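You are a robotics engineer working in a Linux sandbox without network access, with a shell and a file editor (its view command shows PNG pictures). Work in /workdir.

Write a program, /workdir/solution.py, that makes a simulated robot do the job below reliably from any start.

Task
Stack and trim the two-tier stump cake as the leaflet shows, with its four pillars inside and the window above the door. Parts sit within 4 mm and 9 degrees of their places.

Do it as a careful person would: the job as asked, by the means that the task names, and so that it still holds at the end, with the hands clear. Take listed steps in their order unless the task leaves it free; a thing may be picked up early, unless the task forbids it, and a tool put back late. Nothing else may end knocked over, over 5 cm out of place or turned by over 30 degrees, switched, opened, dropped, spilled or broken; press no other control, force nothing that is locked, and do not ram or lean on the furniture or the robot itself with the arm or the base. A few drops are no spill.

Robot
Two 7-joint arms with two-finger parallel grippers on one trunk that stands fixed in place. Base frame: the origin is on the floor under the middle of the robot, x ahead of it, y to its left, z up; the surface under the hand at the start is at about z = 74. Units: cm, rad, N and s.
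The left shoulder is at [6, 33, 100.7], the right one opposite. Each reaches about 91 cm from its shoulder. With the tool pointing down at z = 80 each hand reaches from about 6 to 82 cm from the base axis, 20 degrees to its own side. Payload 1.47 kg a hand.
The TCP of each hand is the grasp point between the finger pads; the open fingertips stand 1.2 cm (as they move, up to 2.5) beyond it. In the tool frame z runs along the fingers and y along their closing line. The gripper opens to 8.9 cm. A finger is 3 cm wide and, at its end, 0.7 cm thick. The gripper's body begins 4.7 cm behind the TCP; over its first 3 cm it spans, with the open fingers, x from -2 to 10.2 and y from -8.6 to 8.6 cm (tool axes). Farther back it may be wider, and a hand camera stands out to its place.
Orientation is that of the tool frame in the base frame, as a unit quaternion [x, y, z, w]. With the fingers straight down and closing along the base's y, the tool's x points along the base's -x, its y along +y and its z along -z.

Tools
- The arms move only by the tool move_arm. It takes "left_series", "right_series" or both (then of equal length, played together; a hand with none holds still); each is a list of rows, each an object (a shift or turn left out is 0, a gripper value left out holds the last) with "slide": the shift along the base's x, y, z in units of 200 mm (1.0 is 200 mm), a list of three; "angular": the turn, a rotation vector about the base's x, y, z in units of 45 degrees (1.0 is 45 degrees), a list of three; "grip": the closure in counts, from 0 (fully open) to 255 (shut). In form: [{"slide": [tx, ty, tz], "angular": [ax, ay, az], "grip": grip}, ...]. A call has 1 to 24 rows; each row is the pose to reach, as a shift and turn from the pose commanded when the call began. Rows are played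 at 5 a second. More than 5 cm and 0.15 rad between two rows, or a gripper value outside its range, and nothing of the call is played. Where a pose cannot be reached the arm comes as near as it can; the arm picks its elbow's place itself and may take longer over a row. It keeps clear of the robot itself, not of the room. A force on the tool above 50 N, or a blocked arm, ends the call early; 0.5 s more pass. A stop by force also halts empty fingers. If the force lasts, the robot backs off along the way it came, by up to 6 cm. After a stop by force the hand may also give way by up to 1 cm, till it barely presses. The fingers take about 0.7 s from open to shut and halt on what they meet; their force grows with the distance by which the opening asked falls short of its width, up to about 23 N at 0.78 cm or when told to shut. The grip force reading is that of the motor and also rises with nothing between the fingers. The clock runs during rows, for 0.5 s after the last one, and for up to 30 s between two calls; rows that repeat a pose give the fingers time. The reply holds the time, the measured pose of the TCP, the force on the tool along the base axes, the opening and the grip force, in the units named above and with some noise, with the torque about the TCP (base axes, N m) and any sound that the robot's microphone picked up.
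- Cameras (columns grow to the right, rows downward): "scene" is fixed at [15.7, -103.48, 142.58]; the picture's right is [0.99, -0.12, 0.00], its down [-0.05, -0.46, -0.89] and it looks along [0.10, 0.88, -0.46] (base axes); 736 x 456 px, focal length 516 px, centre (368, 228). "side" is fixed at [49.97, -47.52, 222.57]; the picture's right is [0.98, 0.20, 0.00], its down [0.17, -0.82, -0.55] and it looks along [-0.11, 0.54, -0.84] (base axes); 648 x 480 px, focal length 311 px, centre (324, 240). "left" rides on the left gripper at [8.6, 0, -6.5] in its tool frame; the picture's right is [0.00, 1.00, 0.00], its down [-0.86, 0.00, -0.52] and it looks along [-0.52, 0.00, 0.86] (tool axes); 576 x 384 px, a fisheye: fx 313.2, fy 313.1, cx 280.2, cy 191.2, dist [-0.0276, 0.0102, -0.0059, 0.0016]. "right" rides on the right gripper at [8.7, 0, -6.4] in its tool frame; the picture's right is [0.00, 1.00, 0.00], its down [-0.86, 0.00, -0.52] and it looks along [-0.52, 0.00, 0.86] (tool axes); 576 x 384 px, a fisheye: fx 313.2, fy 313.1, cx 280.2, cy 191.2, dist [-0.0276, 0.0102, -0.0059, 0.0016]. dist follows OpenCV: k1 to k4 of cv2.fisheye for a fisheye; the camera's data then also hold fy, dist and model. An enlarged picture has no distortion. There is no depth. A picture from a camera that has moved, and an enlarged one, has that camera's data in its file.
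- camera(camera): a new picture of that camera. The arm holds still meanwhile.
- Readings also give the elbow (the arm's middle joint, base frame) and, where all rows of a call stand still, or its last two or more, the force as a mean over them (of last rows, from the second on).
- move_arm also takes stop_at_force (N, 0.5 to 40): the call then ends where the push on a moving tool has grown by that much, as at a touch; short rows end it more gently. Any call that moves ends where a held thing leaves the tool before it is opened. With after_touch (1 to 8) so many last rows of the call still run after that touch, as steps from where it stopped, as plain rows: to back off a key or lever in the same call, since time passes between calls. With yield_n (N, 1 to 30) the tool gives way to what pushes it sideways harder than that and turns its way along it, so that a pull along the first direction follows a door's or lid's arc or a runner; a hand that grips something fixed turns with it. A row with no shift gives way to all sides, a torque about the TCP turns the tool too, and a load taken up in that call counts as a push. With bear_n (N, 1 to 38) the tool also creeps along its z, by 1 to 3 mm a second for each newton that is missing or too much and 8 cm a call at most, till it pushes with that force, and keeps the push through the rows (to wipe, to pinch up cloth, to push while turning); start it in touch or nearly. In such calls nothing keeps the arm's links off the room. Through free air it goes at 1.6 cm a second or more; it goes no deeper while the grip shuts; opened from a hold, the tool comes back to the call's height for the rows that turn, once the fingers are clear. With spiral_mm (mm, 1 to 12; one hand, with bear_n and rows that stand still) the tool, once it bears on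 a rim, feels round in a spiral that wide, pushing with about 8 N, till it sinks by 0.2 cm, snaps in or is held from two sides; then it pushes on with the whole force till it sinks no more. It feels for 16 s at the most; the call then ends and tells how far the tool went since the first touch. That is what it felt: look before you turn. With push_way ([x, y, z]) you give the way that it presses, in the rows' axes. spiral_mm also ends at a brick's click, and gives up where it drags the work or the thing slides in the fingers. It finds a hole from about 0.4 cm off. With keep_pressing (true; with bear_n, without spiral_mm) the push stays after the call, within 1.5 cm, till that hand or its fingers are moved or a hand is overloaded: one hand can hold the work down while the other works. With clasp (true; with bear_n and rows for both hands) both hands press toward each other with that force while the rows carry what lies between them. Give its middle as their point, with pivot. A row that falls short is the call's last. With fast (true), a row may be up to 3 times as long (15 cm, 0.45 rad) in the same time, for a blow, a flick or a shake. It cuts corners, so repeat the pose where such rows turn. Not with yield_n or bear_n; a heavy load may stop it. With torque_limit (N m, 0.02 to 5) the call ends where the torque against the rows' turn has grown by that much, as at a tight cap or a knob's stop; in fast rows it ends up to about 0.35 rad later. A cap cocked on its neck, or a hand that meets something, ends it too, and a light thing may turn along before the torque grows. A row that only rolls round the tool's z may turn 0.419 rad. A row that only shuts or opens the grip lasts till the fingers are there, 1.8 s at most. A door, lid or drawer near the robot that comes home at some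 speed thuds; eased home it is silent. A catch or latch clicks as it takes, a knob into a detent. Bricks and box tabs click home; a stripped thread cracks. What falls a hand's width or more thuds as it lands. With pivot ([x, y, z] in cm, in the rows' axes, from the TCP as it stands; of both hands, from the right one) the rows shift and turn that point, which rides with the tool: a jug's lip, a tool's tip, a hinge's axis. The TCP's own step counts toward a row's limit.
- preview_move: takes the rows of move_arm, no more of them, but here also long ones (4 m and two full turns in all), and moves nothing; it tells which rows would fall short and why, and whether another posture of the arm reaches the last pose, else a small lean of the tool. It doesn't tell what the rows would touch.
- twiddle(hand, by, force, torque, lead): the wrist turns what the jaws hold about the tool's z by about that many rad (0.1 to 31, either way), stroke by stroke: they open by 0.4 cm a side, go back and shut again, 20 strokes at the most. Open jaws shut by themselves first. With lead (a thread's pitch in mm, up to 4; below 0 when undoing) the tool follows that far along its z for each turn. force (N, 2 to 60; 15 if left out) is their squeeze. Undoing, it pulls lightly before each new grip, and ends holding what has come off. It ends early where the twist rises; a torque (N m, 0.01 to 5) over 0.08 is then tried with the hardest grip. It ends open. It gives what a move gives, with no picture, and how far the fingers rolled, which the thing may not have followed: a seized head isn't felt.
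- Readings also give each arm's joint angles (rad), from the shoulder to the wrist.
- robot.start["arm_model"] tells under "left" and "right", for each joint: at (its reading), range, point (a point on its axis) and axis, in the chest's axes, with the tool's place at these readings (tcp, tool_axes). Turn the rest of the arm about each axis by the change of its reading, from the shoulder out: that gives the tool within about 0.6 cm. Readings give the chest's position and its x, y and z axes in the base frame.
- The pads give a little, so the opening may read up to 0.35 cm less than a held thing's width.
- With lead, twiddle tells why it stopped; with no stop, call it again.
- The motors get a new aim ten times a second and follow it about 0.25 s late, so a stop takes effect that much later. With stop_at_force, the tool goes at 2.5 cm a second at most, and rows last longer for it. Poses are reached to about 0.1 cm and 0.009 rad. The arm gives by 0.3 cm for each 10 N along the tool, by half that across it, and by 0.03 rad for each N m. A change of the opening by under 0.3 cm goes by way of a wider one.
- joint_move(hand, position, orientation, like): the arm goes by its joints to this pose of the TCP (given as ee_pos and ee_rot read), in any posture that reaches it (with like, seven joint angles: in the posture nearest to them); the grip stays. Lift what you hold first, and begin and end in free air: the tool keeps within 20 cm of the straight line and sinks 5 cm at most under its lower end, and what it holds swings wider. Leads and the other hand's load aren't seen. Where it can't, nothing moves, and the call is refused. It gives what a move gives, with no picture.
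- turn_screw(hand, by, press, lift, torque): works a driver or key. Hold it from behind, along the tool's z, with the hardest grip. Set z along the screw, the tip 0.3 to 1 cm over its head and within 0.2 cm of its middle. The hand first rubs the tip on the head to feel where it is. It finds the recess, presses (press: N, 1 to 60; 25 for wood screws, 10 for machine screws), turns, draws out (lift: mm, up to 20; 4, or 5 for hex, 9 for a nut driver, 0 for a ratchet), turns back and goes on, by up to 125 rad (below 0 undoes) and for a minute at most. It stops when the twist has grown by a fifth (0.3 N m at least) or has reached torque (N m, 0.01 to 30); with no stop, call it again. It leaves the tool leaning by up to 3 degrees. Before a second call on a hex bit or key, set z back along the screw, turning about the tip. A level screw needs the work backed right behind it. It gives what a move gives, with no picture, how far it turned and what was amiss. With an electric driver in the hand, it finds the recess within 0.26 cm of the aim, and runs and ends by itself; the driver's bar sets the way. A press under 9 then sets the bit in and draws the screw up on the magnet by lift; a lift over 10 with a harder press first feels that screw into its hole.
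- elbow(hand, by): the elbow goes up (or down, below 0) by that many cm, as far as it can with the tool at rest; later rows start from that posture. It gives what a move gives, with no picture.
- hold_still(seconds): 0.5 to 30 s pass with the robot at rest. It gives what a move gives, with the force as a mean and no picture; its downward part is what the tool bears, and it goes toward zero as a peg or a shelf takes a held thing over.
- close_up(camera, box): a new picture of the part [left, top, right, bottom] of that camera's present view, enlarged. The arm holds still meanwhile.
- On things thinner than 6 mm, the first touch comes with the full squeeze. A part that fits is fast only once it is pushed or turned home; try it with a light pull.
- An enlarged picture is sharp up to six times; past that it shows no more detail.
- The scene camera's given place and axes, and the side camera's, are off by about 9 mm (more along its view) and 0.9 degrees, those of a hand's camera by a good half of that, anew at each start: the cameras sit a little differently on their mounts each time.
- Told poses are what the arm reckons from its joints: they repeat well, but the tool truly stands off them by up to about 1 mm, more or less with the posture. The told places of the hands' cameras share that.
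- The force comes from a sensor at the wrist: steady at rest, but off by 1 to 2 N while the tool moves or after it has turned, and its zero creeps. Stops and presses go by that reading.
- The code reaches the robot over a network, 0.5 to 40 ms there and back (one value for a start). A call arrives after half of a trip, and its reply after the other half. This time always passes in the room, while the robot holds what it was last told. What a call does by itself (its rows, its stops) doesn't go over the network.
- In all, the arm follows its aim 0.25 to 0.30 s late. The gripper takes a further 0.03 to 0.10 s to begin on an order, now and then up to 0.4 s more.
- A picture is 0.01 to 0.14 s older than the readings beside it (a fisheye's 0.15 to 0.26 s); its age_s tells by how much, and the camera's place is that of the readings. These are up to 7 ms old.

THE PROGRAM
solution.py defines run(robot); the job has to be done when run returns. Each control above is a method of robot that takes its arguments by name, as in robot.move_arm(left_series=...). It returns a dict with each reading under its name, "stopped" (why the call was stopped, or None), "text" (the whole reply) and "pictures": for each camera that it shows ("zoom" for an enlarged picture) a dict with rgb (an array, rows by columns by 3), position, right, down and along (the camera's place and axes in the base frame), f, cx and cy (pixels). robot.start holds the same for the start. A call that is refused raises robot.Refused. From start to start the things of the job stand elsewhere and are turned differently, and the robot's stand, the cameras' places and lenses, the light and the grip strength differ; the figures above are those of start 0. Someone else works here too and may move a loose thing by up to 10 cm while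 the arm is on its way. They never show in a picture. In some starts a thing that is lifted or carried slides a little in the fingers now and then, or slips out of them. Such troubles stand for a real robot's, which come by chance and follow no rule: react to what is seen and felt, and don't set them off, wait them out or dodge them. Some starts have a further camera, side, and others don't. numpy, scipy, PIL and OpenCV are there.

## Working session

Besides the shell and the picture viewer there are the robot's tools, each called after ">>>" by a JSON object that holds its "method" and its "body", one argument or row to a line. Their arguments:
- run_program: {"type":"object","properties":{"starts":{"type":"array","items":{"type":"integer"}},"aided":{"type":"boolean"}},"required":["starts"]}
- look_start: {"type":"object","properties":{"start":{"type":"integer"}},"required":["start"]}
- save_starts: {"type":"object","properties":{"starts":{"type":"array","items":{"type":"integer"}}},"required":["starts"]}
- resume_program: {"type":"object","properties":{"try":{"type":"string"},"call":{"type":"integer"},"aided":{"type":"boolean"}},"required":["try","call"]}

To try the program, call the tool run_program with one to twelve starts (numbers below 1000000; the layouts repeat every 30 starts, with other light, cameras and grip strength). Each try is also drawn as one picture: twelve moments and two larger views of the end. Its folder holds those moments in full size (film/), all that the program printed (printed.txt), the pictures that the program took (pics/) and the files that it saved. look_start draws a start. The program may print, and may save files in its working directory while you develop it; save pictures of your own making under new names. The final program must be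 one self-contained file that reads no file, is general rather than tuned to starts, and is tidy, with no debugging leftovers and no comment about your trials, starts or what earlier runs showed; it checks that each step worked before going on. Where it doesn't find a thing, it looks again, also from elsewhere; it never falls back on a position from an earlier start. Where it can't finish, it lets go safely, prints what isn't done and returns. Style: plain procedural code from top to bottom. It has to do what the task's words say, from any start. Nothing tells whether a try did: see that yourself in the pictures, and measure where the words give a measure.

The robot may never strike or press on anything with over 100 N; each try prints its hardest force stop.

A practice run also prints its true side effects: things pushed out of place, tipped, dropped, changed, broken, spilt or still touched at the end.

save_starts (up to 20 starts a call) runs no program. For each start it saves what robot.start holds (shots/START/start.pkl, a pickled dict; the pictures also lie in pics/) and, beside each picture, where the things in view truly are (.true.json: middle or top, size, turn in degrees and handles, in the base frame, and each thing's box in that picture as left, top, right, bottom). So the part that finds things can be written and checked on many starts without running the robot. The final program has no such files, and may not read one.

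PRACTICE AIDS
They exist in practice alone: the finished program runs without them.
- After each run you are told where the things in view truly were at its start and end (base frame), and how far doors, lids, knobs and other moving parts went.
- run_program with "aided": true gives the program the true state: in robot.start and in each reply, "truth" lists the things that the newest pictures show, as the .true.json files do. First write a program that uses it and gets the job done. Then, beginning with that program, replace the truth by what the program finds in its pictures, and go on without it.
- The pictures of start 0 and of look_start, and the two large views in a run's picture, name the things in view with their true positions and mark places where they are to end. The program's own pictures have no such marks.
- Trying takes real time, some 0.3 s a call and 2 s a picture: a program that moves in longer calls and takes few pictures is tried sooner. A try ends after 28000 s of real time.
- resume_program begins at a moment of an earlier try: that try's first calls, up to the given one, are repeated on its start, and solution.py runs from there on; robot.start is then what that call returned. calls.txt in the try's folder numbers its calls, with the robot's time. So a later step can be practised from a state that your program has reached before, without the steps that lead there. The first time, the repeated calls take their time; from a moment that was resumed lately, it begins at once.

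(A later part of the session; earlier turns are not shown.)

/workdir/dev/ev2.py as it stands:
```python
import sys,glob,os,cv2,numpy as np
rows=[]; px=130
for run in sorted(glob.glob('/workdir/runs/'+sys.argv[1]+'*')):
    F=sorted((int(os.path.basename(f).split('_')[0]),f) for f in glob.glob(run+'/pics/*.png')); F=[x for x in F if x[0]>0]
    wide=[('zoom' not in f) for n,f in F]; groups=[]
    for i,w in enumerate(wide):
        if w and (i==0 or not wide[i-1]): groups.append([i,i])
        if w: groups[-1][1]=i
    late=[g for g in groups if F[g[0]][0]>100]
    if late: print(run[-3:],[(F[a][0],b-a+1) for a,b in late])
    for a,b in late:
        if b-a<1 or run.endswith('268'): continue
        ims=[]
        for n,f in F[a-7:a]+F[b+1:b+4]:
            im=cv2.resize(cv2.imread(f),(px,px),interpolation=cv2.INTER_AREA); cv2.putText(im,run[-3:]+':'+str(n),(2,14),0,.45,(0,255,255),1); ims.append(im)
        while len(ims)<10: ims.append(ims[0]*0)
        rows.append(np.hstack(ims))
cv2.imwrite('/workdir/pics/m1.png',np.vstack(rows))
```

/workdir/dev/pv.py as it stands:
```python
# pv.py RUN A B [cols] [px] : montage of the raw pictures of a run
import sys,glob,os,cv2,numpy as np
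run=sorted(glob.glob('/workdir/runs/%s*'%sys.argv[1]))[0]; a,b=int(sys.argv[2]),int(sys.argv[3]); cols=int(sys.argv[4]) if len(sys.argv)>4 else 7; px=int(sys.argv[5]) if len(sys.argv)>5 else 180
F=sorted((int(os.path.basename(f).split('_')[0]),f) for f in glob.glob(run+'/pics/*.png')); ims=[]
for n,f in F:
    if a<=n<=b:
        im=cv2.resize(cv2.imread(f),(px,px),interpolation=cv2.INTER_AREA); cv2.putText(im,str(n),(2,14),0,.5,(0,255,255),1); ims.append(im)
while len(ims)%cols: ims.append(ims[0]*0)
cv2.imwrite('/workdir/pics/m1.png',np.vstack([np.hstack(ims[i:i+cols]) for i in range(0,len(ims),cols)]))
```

>>> {"method": "run_program", "body": {
  "starts": [298,300,301,302,303,304,305,306,307,308,328]
}}

```text
start 298: the program ran to its end; ended at 976 s after 573 calls; force stops 0; side effects: none; picture: runs/067_start298/film.png
truly, at the start (base frame, cm): large stump tier middle [56.8, -8.7, 79.1], turned -85.0 degrees; cake pillar middle [70.5, 28.0, 79.1], turned -89.0 degrees; cake pillar middle [70.6, 22.8, 79.1], turned -89.0 degrees; cake pillar middle [70.7, 17.6, 79.1], turned -89.0 degrees; cake pillar middle [70.8, 12.4, 79.1], turned -89.0 degrees; small stump tier middle [49.0, -53.9, 77.6], turned 156.0 degrees; beeswax candle middle [65.0, 23.1, 78.2], turned -89.0 degrees; beeswax candle middle [65.1, 19.1, 78.2], turned -89.0 degrees; beeswax candle middle [65.2, 15.1, 78.2], turned -89.0 degrees; marzipan toadstool middle [58.2, 32.9, 75.0], turned 13.0 degrees; marzipan toadstool middle [54.5, 13.8, 75.0], turned -162.0 degrees; marzipan shelf fungus middle [77.7, -38.0, 74.7], turned 152.0 degrees; marzipan shelf fungus middle [43.7, -29.0, 75.5], turned -38.0 degrees; marzipan shelf fungus middle [39.4, -37.9, 74.7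], turned 0.0 degrees; marzipan fairy door middle [46.6, 28.3, 76.6], turned 80.0 degrees; marble marzipan board middle [47.2, -38.5, 74.4], turned -90.0 degrees
truly, at the end (base frame, cm): large stump tier middle [56.8, -8.7, 79.1], turned -85.0 degrees; cake pillar middle [60.7, -6.3, 79.8], turned -14.0 degrees; cake pillar middle [61.0, -10.5, 79.8], turned -116.0 degrees; cake pillar middle [56.4, -6.6, 79.8], turned -105.0 degrees; cake pillar middle [56.8, -10.9, 79.8], turned -105.0 degrees; small stump tier middle [58.7, -8.6, 87.0], turned -85.0 degrees; beeswax candle middle [57.3, -8.7, 92.4], turned 153.0 degrees; beeswax candle middle [58.9, -6.2, 92.4], turned 19.0 degrees; beeswax candle middle [59.4, -11.0, 92.4], turned -130.0 degrees; marzipan toadstool middle [50.8, -4.1, 85.1], turned 108.0 degrees; marzipan toadstool middle [51.5, -14.2, 85.1], turned -22.0 degrees; marzipan shelf fungus middle [53.9, -17.8, 78.2], turned -17.0 degrees; marzipan shelf fungus middle [50.7, -16.1, 81.0], turned -40.0 degrees; marzipan shelf fungus middle [49.4, -2.7, 80.4], turned -130.0 degrees; marzipan fairy door middle [47.5, -9.5, 77.8], turned -85.0 degrees; marble marzipan board middle [47.2, -38.5, 74.4], turned -90.0 degrees
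The cake is stacked and trimmed.

start 300: the program ran to its end; ended at 948 s after 571 calls; force stops 0; side effects: none; picture: runs/067_start300/film.png
truly, at the start (base frame, cm): large stump tier middle [54.8, 4.3, 79.1], turned -176.0 degrees; cake pillar middle [68.6, 39.9, 79.1], turned -83.0 degrees; cake pillar middle [69.3, 34.7, 79.1], turned -83.0 degrees; cake pillar middle [69.9, 29.6, 79.1], turned -83.0 degrees; cake pillar middle [70.6, 24.4, 79.1], turned -83.0 degrees; small stump tier middle [66.3, -20.3, 80.6], turned -86.0 degrees; beeswax candle middle [63.7, 34.4, 78.2], turned -83.0 degrees; beeswax candle middle [64.2, 30.4, 78.2], turned -83.0 degrees; beeswax candle middle [64.7, 26.5, 78.2], turned -83.0 degrees; marzipan toadstool middle [67.6, 50.0, 75.0], turned 49.0 degrees; marzipan toadstool middle [49.6, 40.0, 75.0], turned 96.0 degrees; marzipan shelf fungus middle [62.4, -35.1, 74.7], turned 160.0 degrees; marzipan shelf fungus middle [52.6, -17.9, 75.5], turned -52.0 degrees; marzipan shelf fungus middle [42.4, -40.1, 74.7], turned -146.0 degrees; marzipan fairy door middle [51.0, 23.2, 77.0], turned 69.0 degrees; marble door board middle [48.2, 30.0, 74.4], turned -90.0 degrees
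truly, at the end (base frame, cm): large stump tier middle [54.8, 4.3, 79.1], turned -176.0 degrees; cake pillar middle [57.2, 0.3, 79.8], turned -117.0 degrees; cake pillar middle [53.0, 0.1, 79.8], turned -145.0 degrees; cake pillar middle [56.9, 4.6, 79.8], turned -126.0 degrees; cake pillar middle [52.7, 4.2, 79.8], turned 157.0 degrees; small stump tier middle [54.9, 2.3, 87.0], turned -175.0 degrees; beeswax candle middle [54.7, 3.6, 92.4], turned -97.0 degrees; beeswax candle middle [57.3, 2.1, 92.4], turned 13.0 degrees; beeswax candle middle [52.5, 1.7, 92.4], turned -114.0 degrees; marzipan toadstool middle [59.5, 10.2, 85.1], turned 19.0 degrees; marzipan toadstool middle [49.4, 9.7, 85.1], turned -125.0 degrees; marzipan shelf fungus middle [45.8, 7.3, 78.2], turned -108.0 degrees; marzipan shelf fungus middle [61.0, 11.5, 80.4], turned 139.0 degrees; marzipan shelf fungus middle [47.6, 10.5, 81.0], turned -130.0 degrees; marzipan fairy door middle [54.1, 13.6, 77.8], turned -176.0 degrees
The cake is stacked and trimmed.

start 301: the program ran to its end; ended at 870 s after 530 calls; force stops 0; side effects: none; picture: runs/067_start301/film.png
truly, at the start (base frame, cm): large stump tier middle [46.5, -5.0, 79.1], turned -92.0 degrees; cake pillar middle [59.3, 31.3, 79.1], turned -88.0 degrees; cake pillar middle [59.5, 26.1, 79.1], turned -88.0 degrees; cake pillar middle [59.6, 20.9, 79.1], turned -88.0 degrees; cake pillar middle [59.7, 15.7, 79.1], turned -88.0 degrees; small stump tier middle [50.9, -36.1, 80.6], turned -88.0 degrees; beeswax candle middle [53.9, 26.3, 78.2], turned -88.0 degrees; beeswax candle middle [54.0, 22.3, 78.2], turned -88.0 degrees; beeswax candle middle [54.1, 18.3, 78.2], turned -88.0 degrees;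 marzipan toadstool middle [30.6, 14.4, 75.0], turned -157.0 degrees; marzipan toadstool middle [45.9, 37.7, 75.0], turned 122.0 degrees; marzipan shelf fungus middle [35.5, -32.6, 75.5], turned 176.0 degrees; marzipan shelf fungus middle [27.9, -41.0, 74.7], turned -78.0 degrees; marzipan shelf fungus middle [38.4, -51.8, 74.7], turned -147.0 degrees; marzipan fairy door middle [40.7, 29.1, 76.6], turned -159.0 degrees; marble door board middle [38.2, 20.0, 74.4], turned -90.0 degrees
truly, at the end (base frame, cm): large stump tier middle [46.5, -5.0, 79.1], turned -92.0 degrees; cake pillar middle [50.6, -3.1, 79.8], turned -122.0 degrees; cake pillar middle [50.5, -7.2, 79.8], turned -65.0 degrees; cake pillar middle [46.4, -3.0, 79.8], turned -67.0 degrees; cake pillar middle [46.3, -7.2, 79.8], turned -67.0 degrees; small stump tier middle [48.5, -5.1, 87.0], turned -92.0 degrees; beeswax candle middle [47.2, -5.1, 92.4], turned -32.0 degrees; beeswax candle middle [48.9, -2.8, 92.4], turned -107.0 degrees; beeswax candle middle [48.9, -7.6, 92.4], turned -47.0 degrees; marzipan toadstool middle [40.7, -9.9, 85.1], turned -163.0 degrees; marzipan toadstool middle [41.1, 0.4, 85.1], turned 102.0 degrees; marzipan shelf fungus middle [39.6, -11.5, 81.0], turned -47.0 degrees; marzipan shelf fungus middle [40.0, 1.9, 80.4], turned -137.0 degrees; marzipan shelf fungus middle [42.6, -13.7, 78.2], turned -24.0 degrees; marzipan fairy door middle [37.2, -4.7, 77.8], turned -92.0 degrees; marble marzipan board middle [39.1, -32.4, 74.4], turned -91.0 degrees
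The cake is stacked and trimmed.

start 302: the program ran to its end; ended at 910 s after 545 calls; force stops 0; side effects: none; picture: runs/067_start302/film.png
truly, at the start (base frame, cm): large stump tier middle [59.9, 4.0, 79.1], turned -91.0 degrees; cake pillar middle [64.4, 40.1, 79.1], turned -93.0 degrees; cake pillar middle [64.2, 34.9, 79.1], turned -93.0 degrees; cake pillar middle [63.9, 29.7, 79.1], turned -93.0 degrees; cake pillar middle [63.7, 24.5, 79.1], turned -93.0 degrees; small stump tier middle [65.3, -22.0, 80.6], turned -69.0 degrees; beeswax candle middle [58.6, 35.6, 78.2], turned -93.0 degrees; beeswax candle middle [58.4, 31.6, 78.2], turned -93.0 degrees; beeswax candle middle [58.2, 27.6, 78.2], turned -93.0 degrees; marzipan toadstool middle [47.6, 29.8, 75.8], turned 166.0 degrees; marzipan toadstool middle [71.5, 33.8, 75.0], turned 11.0 degrees; marzipan shelf fungus middle [46.7, -36.9, 75.2], turned 96.0 degrees; marzipan shelf fungus middle [47.5, -29.6, 75.7], turned -110.0 degrees; marzipan shelf fungus middle [59.1, -36.5, 75.3], turned 47.0 degrees; marzipan fairy door middle [40.2, 13.2, 76.6], turned 60.0 degrees; marble door board middle [46.8, 33.8, 74.4], turned -70.0 degrees
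truly, at the end (base frame, cm): large stump tier middle [59.9, 4.0, 79.1], turned -91.0 degrees; cake pillar middle [64.0, 6.0, 79.8], turned -75.0 degrees; cake pillar middle [64.0, 1.7, 79.8], turned 26.0 degrees; cake pillar middle [59.8, 6.1, 79.8], turned -151.0 degrees; cake pillar middle [59.8, 1.9, 79.8], turned -136.0 degrees; small stump tier middle [61.9, 3.9, 87.0], turned -91.0 degrees; beeswax candle middle [60.6, 3.8, 92.4], turned 29.0 degrees; beeswax candle middle [62.4, 6.2, 92.4], turned 28.0 degrees; beeswax candle middle [62.3, 1.4, 92.4], turned 90.0 degrees; marzipan toadstool middle [54.1, -1.0, 85.1], turned 150.0 degrees; marzipan toadstool middle [54.5, 9.2, 85.1], turned 30.0 degrees; marzipan shelf fungus middle [53.1, -2.7, 81.0], turned -46.0 degrees; marzipan shelf fungus middle [53.2, 10.7, 80.4], turned -136.0 degrees; marzipan shelf fungus middle [56.2, -4.8, 78.2], turned -23.0 degrees; marzipan fairy door middle [50.6, 4.1, 77.8], turned -90.0 degrees; marble door board middle [46.8, 33.8, 74.4], turned -70.0 degrees
The cake is stacked and trimmed.

start 303: the program ran to its end; ended at 1066 s after 584 calls; force stops 0; side effects: none; picture: runs/067_start303/film.png
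truly, at the start (base frame, cm): large stump tier middle [52.7, -10.0, 79.1], turned -90.0 degrees; cake pillar middle [61.8, 27.5, 79.1], turned -84.0 degrees; cake pillar middle [62.4, 22.4, 79.1], turned -84.0 degrees; cake pillar middle [63.0, 17.2, 79.1], turned -84.0 degrees; cake pillar middle [63.5, 12.0, 79.1], turned -84.0 degrees; small stump tier middle [61.5, -38.8, 80.6], turned -97.0 degrees; beeswax candle middle [56.8, 22.1, 78.2], turned -84.0 degrees; beeswax candle middle [57.2, 18.1, 78.2], turned -84.0 degrees; beeswax candle middle [57.7, 14.2, 78.2], turned -84.0 degrees; marzipan toadstool middle [63.1, 6.1, 75.0], turned 100.0 degrees; marzipan toadstool middle [43.8, 24.6, 75.5], turned 91.0 degrees; marzipan shelf fungus middle [33.6, -28.0, 74.7], turned -105.0 degrees; marzipan shelf fungus middle [44.4, -28.2, 75.5], turned 168.0 degrees; marzipan shelf fungus middle [46.9, -58.7, 74.7], turned -165.0 degrees; marzipan fairy door middle [38.5, 21.7, 77.4], turned 26.0 degrees; marble marzipan board middle [42.2, -38.5, 74.4], turned -90.0 degrees
truly, at the end (base frame, cm): large stump tier middle [52.7, -10.0, 79.1], turned -90.0 degrees; cake pillar middle [56.8, -7.9, 79.8], turned -58.0 degrees; cake pillar middle [56.9, -12.1, 79.8], turned -1.0 degrees; cake pillar middle [52.5, -7.8, 79.8], turned -75.0 degrees; cake pillar middle [52.6, -12.1, 79.8], turned -45.0 degrees; small stump tier middle [54.7, -9.9, 87.0], turned -90.0 degrees; beeswax candle middle [53.3, -9.8, 92.4], turned -59.0 degrees; beeswax candle middle [55.1, -7.6, 92.4], turned -105.0 degrees; beeswax candle middle [55.1, -12.2, 92.4], turned 134.0 degrees; marzipan toadstool middle [47.0, -14.9, 85.1], turned 59.0 degrees; marzipan toadstool middle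 [47.3, -4.8, 85.1], turned 124.0 degrees; marzipan shelf fungus middle [46.0, -3.3, 80.4], turned -135.0 degrees; marzipan shelf fungus middle [46.0, -16.7, 81.0], turned -45.0 degrees; marzipan shelf fungus middle [49.0, -18.7, 78.2], turned -22.0 degrees; marzipan fairy door middle [43.4, -9.9, 77.8], turned -90.0 degrees; marble marzipan board middle [42.2, -38.5, 74.4], turned -90.0 degrees
The cake is stacked and trimmed.

start 304: the program ran to its end; ended at 827 s after 506 calls; force stops 0; side effects: none; picture: runs/067_start304/film.png
truly, at the start (base frame, cm): large stump tier middle [52.0, -0.1, 79.1], turned -89.0 degrees; cake pillar middle [63.2, 40.9, 79.1], turned -88.0 degrees; cake pillar middle [63.4, 35.7, 79.1], turned -88.0 degrees; cake pillar middle [63.6, 30.5, 79.1], turned -88.0 degrees; cake pillar middle [63.8, 25.3, 79.1], turned -88.0 degrees; small stump tier middle [61.6, -31.9, 80.6], turned -111.0 degrees; beeswax candle middle [57.8, 35.9, 78.2], turned -88.0 degrees; beeswax candle middle [57.9, 31.9, 78.2], turned -88.0 degrees; beeswax candle middle [58.1, 27.9, 78.2], turned -88.0 degrees; marzipan toadstool middle [35.6, 28.8, 75.0], turned 47.0 degrees; marzipan toadstool middle [49.1, 18.5, 75.0], turned 178.0 degrees; marzipan shelf fungus middle [33.0, -9.4, 74.7], turned 39.0 degrees; marzipan shelf fungus middle [58.1, -17.7, 74.7], turned -90.0 degrees; marzipan shelf fungus middle [47.9, -45.7, 74.7], turned 179.0 degrees; marzipan fairy door middle [47.7, 37.7, 76.6], turned -144.0 degrees; marble marzipan board middle [42.2, -28.5, 74.4], turned -90.0 degrees
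truly, at the end (base frame, cm): large stump tier middle [52.0, -0.1, 79.1], turned -89.0 degrees; cake pillar middle [56.1, 2.1, 79.8], turned -119.0 degrees; cake pillar middle [56.2, -2.1, 79.8], turned -153.0 degrees; cake pillar middle [51.9, 2.1, 79.8], turned -155.0 degrees; cake pillar middle [52.0, -2.2, 79.8], turned -149.0 degrees; small stump tier middle [54.1, 0.0, 87.0], turned -89.0 degrees; beeswax candle middle [52.7, -0.2, 92.4], turned -104.0 degrees; beeswax candle middle [54.5, 2.3, 92.4], turned -149.0 degrees; beeswax candle middle [54.5, -2.5, 92.4], turned -87.0 degrees; marzipan toadstool middle [46.4, -5.2, 85.1], turned 108.0 degrees; marzipan toadstool middle [46.4, 5.1, 85.1], turned 108.0 degrees; marzipan shelf fungus middle [45.4, -6.9, 81.0], turned -44.0 degrees; marzipan shelf fungus middle [45.2, 6.5, 80.4], turned -134.0 degrees; marzipan shelf fungus middle [48.6, -8.9, 78.2], turned -22.0 degrees; marzipan fairy door middle [42.7, -0.3, 77.8], turned -89.0 degrees; marble marzipan board middle [42.2, -28.5, 74.4], turned -90.0 degrees
The cake is stacked and trimmed.

start 305: the program ran to its end; ended at 811 s after 494 calls; force stops 0; side effects: none; picture: runs/067_start305/film.png
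truly, at the start (base frame, cm): large stump tier middle [52.5, 11.1, 79.1], turned -92.0 degrees; cake pillar middle [63.9, 45.7, 79.1], turned -96.0 degrees; cake pillar middle [63.3, 40.5, 79.1], turned -96.0 degrees; cake pillar middle [62.8, 35.3, 79.1], turned -96.0 degrees; cake pillar middle [62.3, 30.1, 79.1], turned -96.0 degrees; small stump tier middle [60.8, -17.6, 80.6], turned -96.0 degrees; beeswax candle middle [57.8, 41.4, 78.2], turned -96.0 degrees; beeswax candle middle [57.4, 37.5, 78.2], turned -96.0 degrees; beeswax candle middle [57.0, 33.5, 78.2], turned -96.0 degrees; marzipan toadstool middle [47.7, 55.4, 75.0], turned -46.0 degrees; marzipan toadstool middle [44.4, 36.1, 75.8], turned -17.0 degrees; marzipan shelf fungus middle [35.5, -6.8, 75.1], turned 100.0 degrees; marzipan shelf fungus middle [34.5, -21.2, 75.2], turned 177.0 degrees; marzipan shelf fungus middle [61.6, -29.9, 74.7], turned -78.0 degrees; marzipan fairy door middle [37.9, 42.5, 75.9], turned 37.0 degrees; marble marzipan board middle [41.3, -18.2, 74.4], turned -93.0 degrees
truly, at the end (base frame, cm): large stump tier middle [52.5, 11.1, 79.1], turned -92.0 degrees; cake pillar middle [56.6, 13.0, 79.8], turned -146.0 degrees; cake pillar middle [56.5, 8.8, 79.8], turned -96.0 degrees; cake pillar middle [52.4, 13.2, 79.8], turned -76.0 degrees; cake pillar middle [52.3, 9.0, 79.8], turned -2.0 degrees; small stump tier middle [54.5, 11.0, 87.0], turned -91.0 degrees; beeswax candle middle [53.1, 11.0, 92.4], turned -135.0 degrees; beeswax candle middle [54.9, 13.4, 92.4], turned -89.0 degrees; beeswax candle middle [54.8, 8.6, 92.4], turned -2.0 degrees; marzipan toadstool middle [47.2, 16.5, 85.1], turned -3.0 degrees; marzipan toadstool middle [46.6, 6.2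, 85.1], turned 118.0 degrees; marzipan shelf fungus middle [45.5, 4.6, 81.0], turned -47.0 degrees; marzipan shelf fungus middle [46.0, 18.1, 80.4], turned -137.0 degrees; marzipan shelf fungus middle [48.6, 2.4, 78.2], turned -24.0 degrees; marzipan fairy door middle [43.2, 11.4, 77.8], turned -92.0 degrees; marble door board middle [43.1, 33.1, 74.4], turned -108.0 degrees
The cake is stacked and trimmed.

start 306: the program ran to its end; ended at 882 s after 533 calls; force stops 0; side effects: none; picture: runs/067_start306/film.png
truly, at the start (base frame, cm): large stump tier middle [58.5, -3.9, 79.1], turned -90.0 degrees; cake pillar middle [65.5, 31.8, 79.1], turned -86.0 degrees; cake pillar middle [65.9, 26.7, 79.1], turned -86.0 degrees; cake pillar middle [66.3, 21.5, 79.1], turned -86.0 degrees; cake pillar middle [66.6, 16.3, 79.1], turned -86.0 degrees; small stump tier middle [59.6, -26.2, 80.6], turned -87.0 degrees; beeswax candle middle [60.3, 26.7, 78.2], turned -86.0 degrees; beeswax candle middle [60.6, 22.7, 78.2], turned -86.0 degrees; beeswax candle middle [60.9, 18.7, 78.2], turned -86.0 degrees; marzipan toadstool middle [46.9, 38.6, 75.0], turned -97.0 degrees; marzipan toadstool middle [38.9, 7.3, 75.0], turned 170.0 degrees; marzipan shelf fungus middle [39.0, -5.6, 74.7], turned -28.0 degrees; marzipan shelf fungus middle [39.8, -17.3, 74.7], turned -117.0 degrees; marzipan shelf fungus middle [51.0, -47.1, 75.5], turned -33.0 degrees; marzipan fairy door middle [45.4, 14.4, 76.6], turned 19.0 degrees; marble door board middle [48.2, 20.0, 74.4], turned -90.0 degrees
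truly, at the end (base frame, cm): large stump tier middle [58.5, -3.9, 79.1], turned -90.0 degrees; cake pillar middle [62.5, -1.8, 79.8], turned -31.0 degrees; cake pillar middle [62.7, -6.0, 79.8], turned -120.0 degrees; cake pillar middle [58.4, -1.8, 79.8], turned -108.0 degrees; cake pillar middle [58.3, -5.9, 79.8], turned -24.0 degrees; small stump tier middle [60.5, -3.9, 87.0], turned -90.0 degrees; beeswax candle middle [59.1, -3.9, 92.4], turned 15.0 degrees; beeswax candle middle [60.9, -1.5, 92.4], turned 29.0 degrees; beeswax candle middle [60.9, -6.2, 92.4], turned 45.0 degrees; marzipan toadstool middle [52.9, 1.3, 85.1], turned 11.0 degrees; marzipan toadstool middle [52.7, -8.9, 85.1], turned 136.0 degrees; marzipan shelf fungus middle [51.7, -10.6, 81.0], turned -45.0 degrees; marzipan shelf fungus middle [51.8, 2.8, 80.4], turned -135.0 degrees; marzipan shelf fungus middle [54.8, -12.7, 78.2], turned -22.0 degrees; marzipan fairy door middle [49.2, -3.9, 77.8], turned -90.0 degrees; marble marzipan board middle [46.6, -36.3, 74.4], turned -87.0 degrees
The cake is stacked and trimmed.

start 307: the program ran to its end; ended at 1085 s after 642 calls; force stops 0; side effects: none; picture: runs/067_start307/film.png
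truly, at the start (base frame, cm): large stump tier middle [51.8, 3.6, 79.1], turned -90.0 degrees; cake pillar middle [60.9, 38.8, 79.1], turned -93.0 degrees; cake pillar middle [60.6, 33.6, 79.1], turned -93.0 degrees; cake pillar middle [60.4, 28.4, 79.1], turned -93.0 degrees; cake pillar middle [60.1, 23.2, 79.1], turned -93.0 degrees; small stump tier middle [58.0, -26.0, 80.6], turned -66.0 degrees; beeswax candle middle [55.1, 34.3, 78.2], turned -93.0 degrees; beeswax candle middle [54.9, 30.3, 78.2], turned -93.0 degrees; beeswax candle middle [54.6, 26.3, 78.2], turned -93.0 degrees; marzipan toadstool middle [34.4, 17.7, 75.0], turned 164.0 degrees; marzipan toadstool middle [41.4, 20.7, 75.0], turned 105.0 degrees; marzipan shelf fungus middle [33.9, -36.5, 74.7], turned 41.0 degrees; marzipan shelf fungus middle [39.5, -25.2, 75.5], turned 74.0 degrees; marzipan shelf fungus middle [33.7, -13.2, 74.7], turned 89.0 degrees; marzipan fairy door middle [56.5, 48.5, 76.6], turned -69.0 degrees; marble door board middle [43.2, 30.0, 74.4], turned -90.0 degrees
truly, at the end (base frame, cm): large stump tier middle [51.8, 3.6, 79.1], turned -90.0 degrees; small stump tier middle [53.9, 3.6, 87.0], turned -91.0 degrees; beeswax candle middle [52.5, 3.6, 92.4], turned -139.0 degrees; beeswax candle middle [54.3, 5.9, 92.4], turned -105.0 degrees; beeswax candle middle [54.2, 1.1, 92.4], turned 15.0 degrees; marzipan toadstool middle [46.3, 8.8, 85.1], turned 121.0 degrees; marzipan toadstool middle [46.0, -1.3, 85.1], turned 87.0 degrees; marzipan shelf fungus middle [45.1, -3.1, 81.0], turned -45.0 degrees; marzipan shelf fungus middle [48.2, -5.1, 78.2], turned -23.0 degrees; marzipan shelf fungus middle [45.1, 10.4, 80.4], turned -135.0 degrees; marzipan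 fairy door middle [42.5, 3.7, 77.8], turned -90.0 degrees; marble door board middle [43.2, 30.0, 74.4], turned -90.0 degrees
The cake is stacked and trimmed.

start 308: the program ran to its end; ended at 876 s after 542 calls; force stops 0; side effects: none; picture: runs/067_start308/film.png
truly, at the start (base frame, cm): large stump tier middle [58.9, 6.7, 79.1], turned -91.0 degrees; cake pillar middle [67.3, 42.2, 79.1], turned -86.0 degrees; cake pillar middle [67.6, 37.0, 79.1], turned -86.0 degrees; cake pillar middle [67.9, 31.8, 79.1], turned -86.0 degrees; cake pillar middle [68.2, 26.6, 79.1], turned -86.0 degrees; small stump tier middle [63.2, -20.4, 80.6], turned -98.0 degrees; beeswax candle middle [62.0, 37.0, 78.2], turned -86.0 degrees; beeswax candle middle [62.2, 33.0, 78.2], turned -86.0 degrees; beeswax candle middle [62.5, 29.0, 78.2], turned -86.0 degrees; marzipan toadstool middle [48.6, 26.7, 75.8], turned -120.0 degrees; marzipan toadstool middle [40.7, 27.2, 75.3], turned -129.0 degrees; marzipan shelf fungus middle [39.1, -25.9, 74.7], turned -29.0 degrees; marzipan shelf fungus middle [43.2, -12.0, 75.5], turned 173.0 degrees; marzipan shelf fungus middle [50.2, -34.4, 75.5], turned -140.0 degrees; marzipan fairy door middle [45.3, 41.3, 76.6], turned 80.0 degrees; marble door board middle [48.6, 28.9, 74.4], turned -109.0 degrees
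truly, at the end (base frame, cm): large stump tier middle [58.9, 6.7, 79.1], turned -91.0 degrees; cake pillar middle [63.2, 8.8, 79.8], turned -108.0 degrees; cake pillar middle [63.1, 4.5, 79.8], turned -136.0 degrees; cake pillar middle [58.9, 8.8, 79.8], turned -90.0 degrees; cake pillar middle [58.8, 4.7, 79.8], turned -76.0 degrees; small stump tier middle [61.0, 6.8, 87.0], turned -91.0 degrees; beeswax candle middle [59.7, 6.7, 92.4], turned 119.0 degrees; beeswax candle middle [61.5, 9.2, 92.4], turned -121.0 degrees; beeswax candle middle [61.3, 4.3, 92.4], turned 134.0 degrees; marzipan toadstool middle [53.0, 1.8, 85.1], turned 73.0 degrees; marzipan toadstool middle [53.6, 12.0, 85.1], turned 119.0 degrees; marzipan shelf fungus middle [52.4, 13.6, 80.4], turned -136.0 degrees; marzipan shelf fungus middle [52.1, 0.1, 81.0], turned -46.0 degrees; marzipan shelf fungus middle [55.1, -2.0, 78.2], turned -24.0 degrees; marzipan fairy door middle [49.6, 6.8, 77.8], turned -91.0 degrees
The cake is stacked and trimmed.

start 328: the program ran to its end; ended at 984 s after 594 calls; force stops 0; side effects: none; picture: runs/067_start328/film.png
truly, at the start (base frame, cm): large stump tier middle [56.8, -8.7, 79.1], turned -85.0 degrees; cake pillar middle [70.5, 28.0, 79.1], turned -89.0 degrees; cake pillar middle [70.6, 22.8, 79.1], turned -89.0 degrees; cake pillar middle [70.7, 17.6, 79.1], turned -89.0 degrees; cake pillar middle [70.8, 12.4, 79.1], turned -89.0 degrees; small stump tier middle [49.0, -53.9, 77.6], turned 156.0 degrees; beeswax candle middle [65.0, 23.1, 78.2], turned -89.0 degrees; beeswax candle middle [65.1, 19.1, 78.2], turned -89.0 degrees; beeswax candle middle [65.2, 15.1, 78.2], turned -89.0 degrees; marzipan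 toadstool middle [58.2, 32.9, 75.0], turned 13.0 degrees; marzipan toadstool middle [54.5, 13.8, 75.0], turned -162.0 degrees; marzipan shelf fungus middle [77.7, -38.0, 74.7], turned 152.0 degrees; marzipan shelf fungus middle [43.7, -29.0, 75.5], turned -38.0 degrees; marzipan shelf fungus middle [39.4, -37.9, 74.7], turned 0.0 degrees; marzipan fairy door middle [46.6, 28.3, 76.6], turned 80.0 degrees; marble door board middle [46.3, 16.3, 74.4], turned -109.0 degrees
truly, at the end (base frame, cm): large stump tier middle [56.8, -8.7, 79.1], turned -85.0 degrees; cake pillar middle [60.7, -6.3, 79.8], turned -42.0 degrees; cake pillar middle [61.1, -10.4, 79.8], turned -159.0 degrees; cake pillar middle [56.5, -6.7, 79.8], turned -89.0 degrees; cake pillar middle [56.8, -10.8, 79.8], turned -105.0 degrees; small stump tier middle [58.7, -8.5, 87.0], turned -84.0 degrees; beeswax candle middle [57.4, -8.6, 92.4], turned 126.0 degrees; beeswax candle middle [58.9, -6.1, 92.4], turned -83.0 degrees; beeswax candle middle [59.4, -10.9, 92.4], turned -129.0 degrees; marzipan toadstool middle [50.9, -4.0, 85.1], turned 117.0 degrees; marzipan toadstool middle [51.6, -14.1, 85.1], turned -14.0 degrees; marzipan shelf fungus middle [53.9, -17.8, 78.2], turned -18.0 degrees; marzipan shelf fungus middle [50.6, -16.0, 81.0], turned -40.0 degrees; marzipan shelf fungus middle [49.5, -2.6, 80.4], turned -130.0 degrees; marzipan fairy door middle [47.5, -9.5, 77.8], turned -85.0 degrees; marble marzipan board middle [47.2, -38.5, 74.4], turned -90.0 degrees
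The cake is stacked and trimmed.
```

```bash
cd /workdir && cat > dev/e067.txt <<'E'
298|56.8 -8.7 -85|P 60.7 -6.3 79.8 61 -10.5 79.8 56.4 -6.6 79.8 56.8 -10.9 79.8|T 58.7 -8.6 87 -85|C 57.3 -8.7 92.4 58.9 -6.2 92.4 59.4 -11 92.4|M 50.8 -4.1 85.1 51.5 -14.2 85.1|F 53.9 -17.8 78.2 -17 50.7 -16.1 81 -40 49.4 -2.7 80.4 -130|D 47.5 -9.5 77.8 -85
300|54.8 4.3 -176|P 57.2 .3 79.8 53 .1 79.8 56.9 4.6 79.8 52.7 4.2 79.8|T 54.9 2.3 87 -175|C 54.7 3.6 92.4 57.3 2.1 92.4 52.5 1.7 92.4|M 59.5 10.2 85.1 49.4 9.7 85.1|F 45.8 7.3 78.2 -108 61 11.5 80.4 139 47.6 10.5 81 -130|D 54.1 13.6 77.8 -176
301|46.5 -5 -92|P 50.6 -3.1 79.8 50.5 -7.2 79.8 46.4 -3 79.8 46.3 -7.2 79.8|T 48.5 -5.1 87 -92|C 47.2 -5.1 92.4 48.9 -2.8 92.4 48.9 -7.6 92.4|M 40.7 -9.9 85.1 41.1 .4 85.1|F 39.6 -11.5 81 -47 40 1.9 80.4 -137 42.6 -13.7 78.2 -24|D 37.2 -4.7 77.8 -92
302|59.9 4 -91|P 64 6 79.8 64 1.7 79.8 59.8 6.1 79.8 59.8 1.9 79.8|T 61.9 3.9 87 -91|C 60.6 3.8 92.4 62.4 6.2 92.4 62.3 1.4 92.4|M 54.1 -1 85.1 54.5 9.2 85.1|F 53.1 -2.7 81 -46 53.2 10.7 80.4 -136 56.2 -4.8 78.2 -23|D 50.6 4.1 77.8 -90
303|52.7 -10 -90|P 56.8 -7.9 79.8 56.9 -12.1 79.8 52.5 -7.8 79.8 52.6 -12.1 79.8|T 54.7 -9.9 87 -90|C 53.3 -9.8 92.4 55.1 -7.6 92.4 55.1 -12.2 92.4|M 47 -14.9 85.1 47.3 -4.8 85.1|F 46 -3.3 80.4 -135 46 -16.7 81 -45 49 -18.7 78.2 -22|D 43.4 -9.9 77.8 -90
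304|52 -.1 -89|P 56.1 2.1 79.8 56.2 -2.1 79.8 51.9 2.1 79.8 52 -2.2 79.8|T 54.1 0 87 -89|C 52.7 -.2 92.4 54.5 2.3 92.4 54.5 -2.5 92.4|M 46.4 -5.2 85.1 46.4 5.1 85.1|F 45.4 -6.9 81 -44 45.2 6.5 80.4 -134 48.6 -8.9 78.2 -22|D 42.7 -.3 77.8 -89
305|52.5 11.1 -92|P 56.6 13 79.8 56.5 8.8 79.8 52.4 13.2 79.8 52.3 9 79.8|T 54.5 11 87 -91|C 53.1 11 92.4 54.9 13.4 92.4 54.8 8.6 92.4|M 47.2 16.5 85.1 46.6 6.2 85.1|F 45.5 4.6 81 -47 46 18.1 80.4 -137 48.6 2.4 78.2 -24|D 43.2 11.4 77.8 -92
306|58.5 -3.9 -90|P 62.5 -1.8 79.8 62.7 -6 79.8 58.4 -1.8 79.8 58.3 -5.9 79.8|T 60.5 -3.9 87 -90|C 59.1 -3.9 92.4 60.9 -1.5 92.4 60.9 -6.2 92.4|M 52.9 1.3 85.1 52.7 -8.9 85.1|F 51.7 -10.6 81 -45 51.8 2.8 80.4 -135 54.8 -12.7 78.2 -22|D 49.2 -3.9 77.8 -90
307|51.8 3.6 -90|T 53.9 3.6 87 -91|C 52.5 3.6 92.4 54.3 5.9 92.4 54.2 1.1 92.4|M 46.3 8.8 85.1 46 -1.3 85.1|F 45.1 -3.1 81 -45 48.2 -5.1 78.2 -23 45.1 10.4 80.4 -135|D 42.5 3.7 77.8 -90
308|58.9 6.7 -91|P 63.2 8.8 79.8 63.1 4.5 79.8 58.9 8.8 79.8 58.8 4.7 79.8|T 61 6.8 87 -91|C 59.7 6.7 92.4 61.5 9.2 92.4 61.3 4.3 92.4|M 53 1.8 85.1 53.6 12 85.1|F 52.4 13.6 80.4 -136 52.1 .1 81 -46 55.1 -2 78.2 -24|D 49.6 6.8 77.8 -91
328|56.8 -8.7 -85|P 60.7 -6.3 79.8 61.1 -10.4 79.8 56.5 -6.7 79.8 56.8 -10.8 79.8|T 58.7 -8.5 87 -84|C 57.4 -8.6 92.4 58.9 -6.1 92.4 59.4 -10.9 92.4|M 50.9 -4 85.1 51.6 -14.1 85.1|F 53.9 -17.8 78.2 -18 50.6 -16 81 -40 49.5 -2.6 80.4 -130|D 47.5 -9.5 77.8 -85
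E
(cd dev && python3 meas.py e067.txt); python3 dev/ev2.py 067; cp pics/m1.png pics/m3.png; python3 dev/pv.py 067_start298 470 620 10 125; cp pics/m1.png pics/m4.png;  python3 dev/pv.py 067_start307 100 300 10 125; cmp solution.py dev/old/final_2137.py && echo same
```

```text
298 14 P 0.13 T 0.12 C 0.13 M 0.12 F 0.22 D 0.07 yaw 0.5
300 14 P 0.06 T 0.04 C 0.17 M 0.12 F 0.13 D 0.09 yaw 1.0
301 14 P 0.13 T 0.03 C 0.14 M 0.12 F 0.12 D 0.10 yaw 0.5
302 14 P 0.13 T 0.07 C 0.21 M 0.10 F 0.20 D 0.12 yaw 1.0
303 14 P 0.14 T 0.10 C 0.20 M 0.11 F 0.13 D 0.14 yaw 0.5
304 14 P 0.11 T 0.12 C 0.15 M 0.09 F 0.14 D 0.10 yaw 1.0
305 14 P 0.10 T 0.03 C 0.09 M 0.10 F 0.16 D 0.10 yaw 1.0
306 14 P 0.15 T 0.00 C 0.10 M 0.09 F 0.10 D 0.10 yaw 0.5
307 10 T 0.10 C 0.14 M 0.14 F 0.16 D 0.14 yaw 1.0
308 14 P 0.17 T 0.17 C 0.21 M 0.12 F 0.15 D 0.12 yaw 1.0
328 14 P 0.09 T 0.10 C 0.09 M 0.11 F 0.13 D 0.07 yaw 1.0
300 [(486, 8)]
301 [(230, 1)]
303 [(242, 1)]
305 [(229, 1)]
307 [(288, 8), (342, 7)]
328 [(231, 1)]
same
```

View /workdir/pics/m3.png

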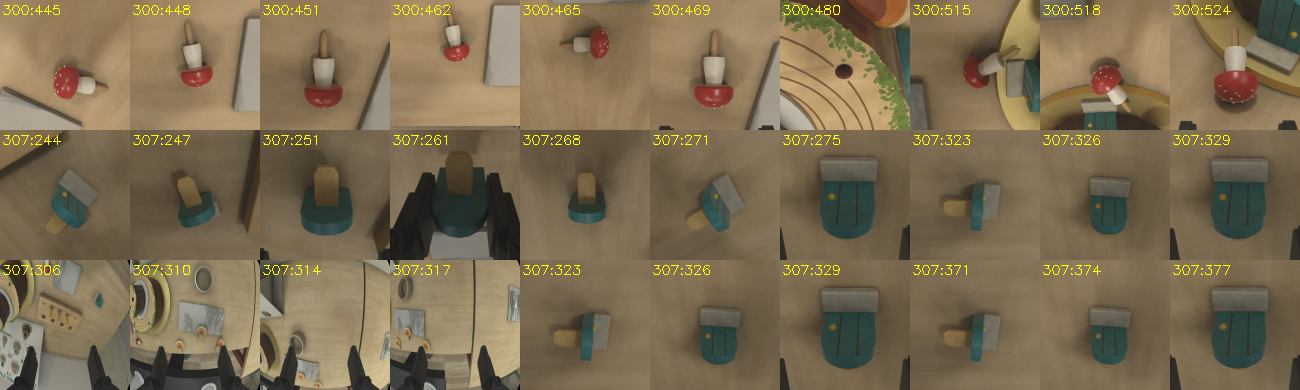

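View /workdir/pics/m4.png

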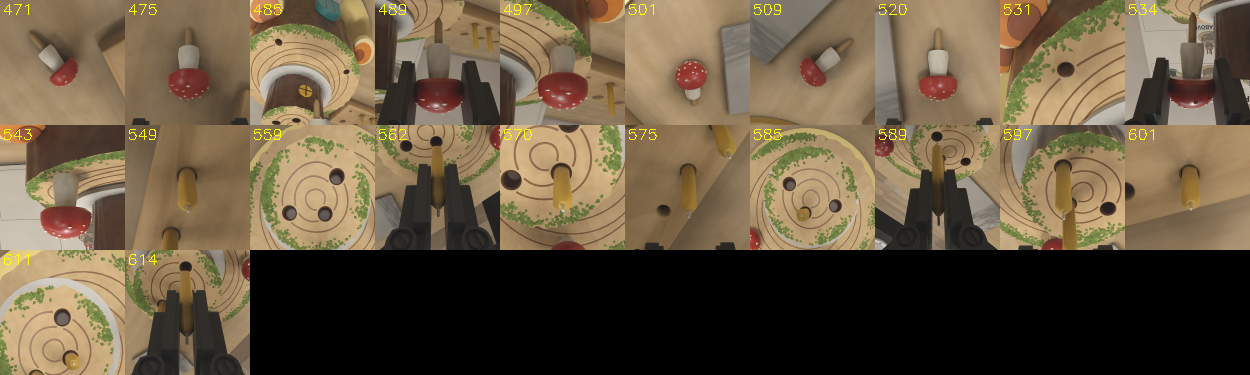

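View /workdir/pics/m1.png

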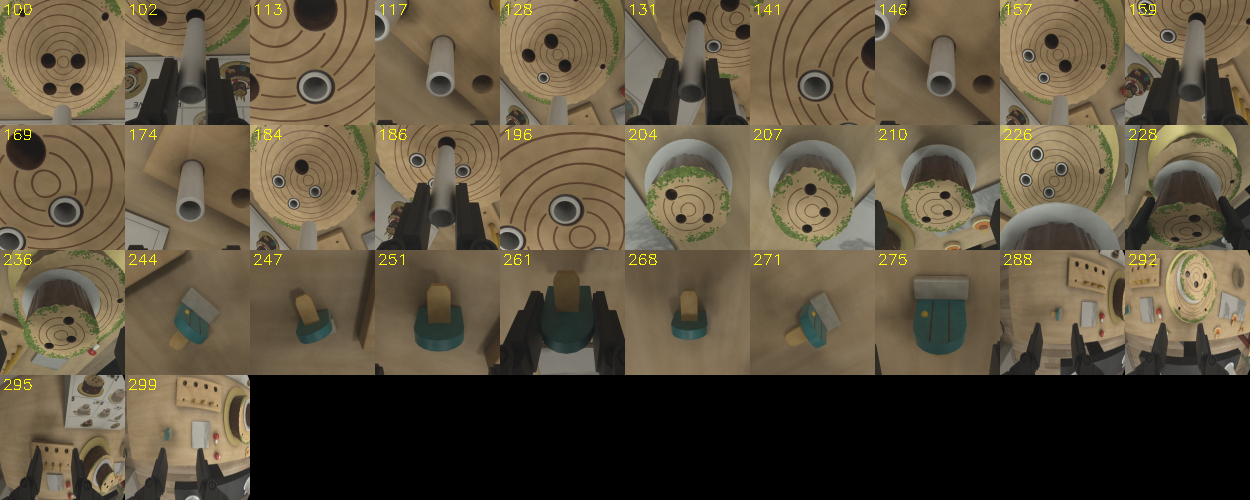

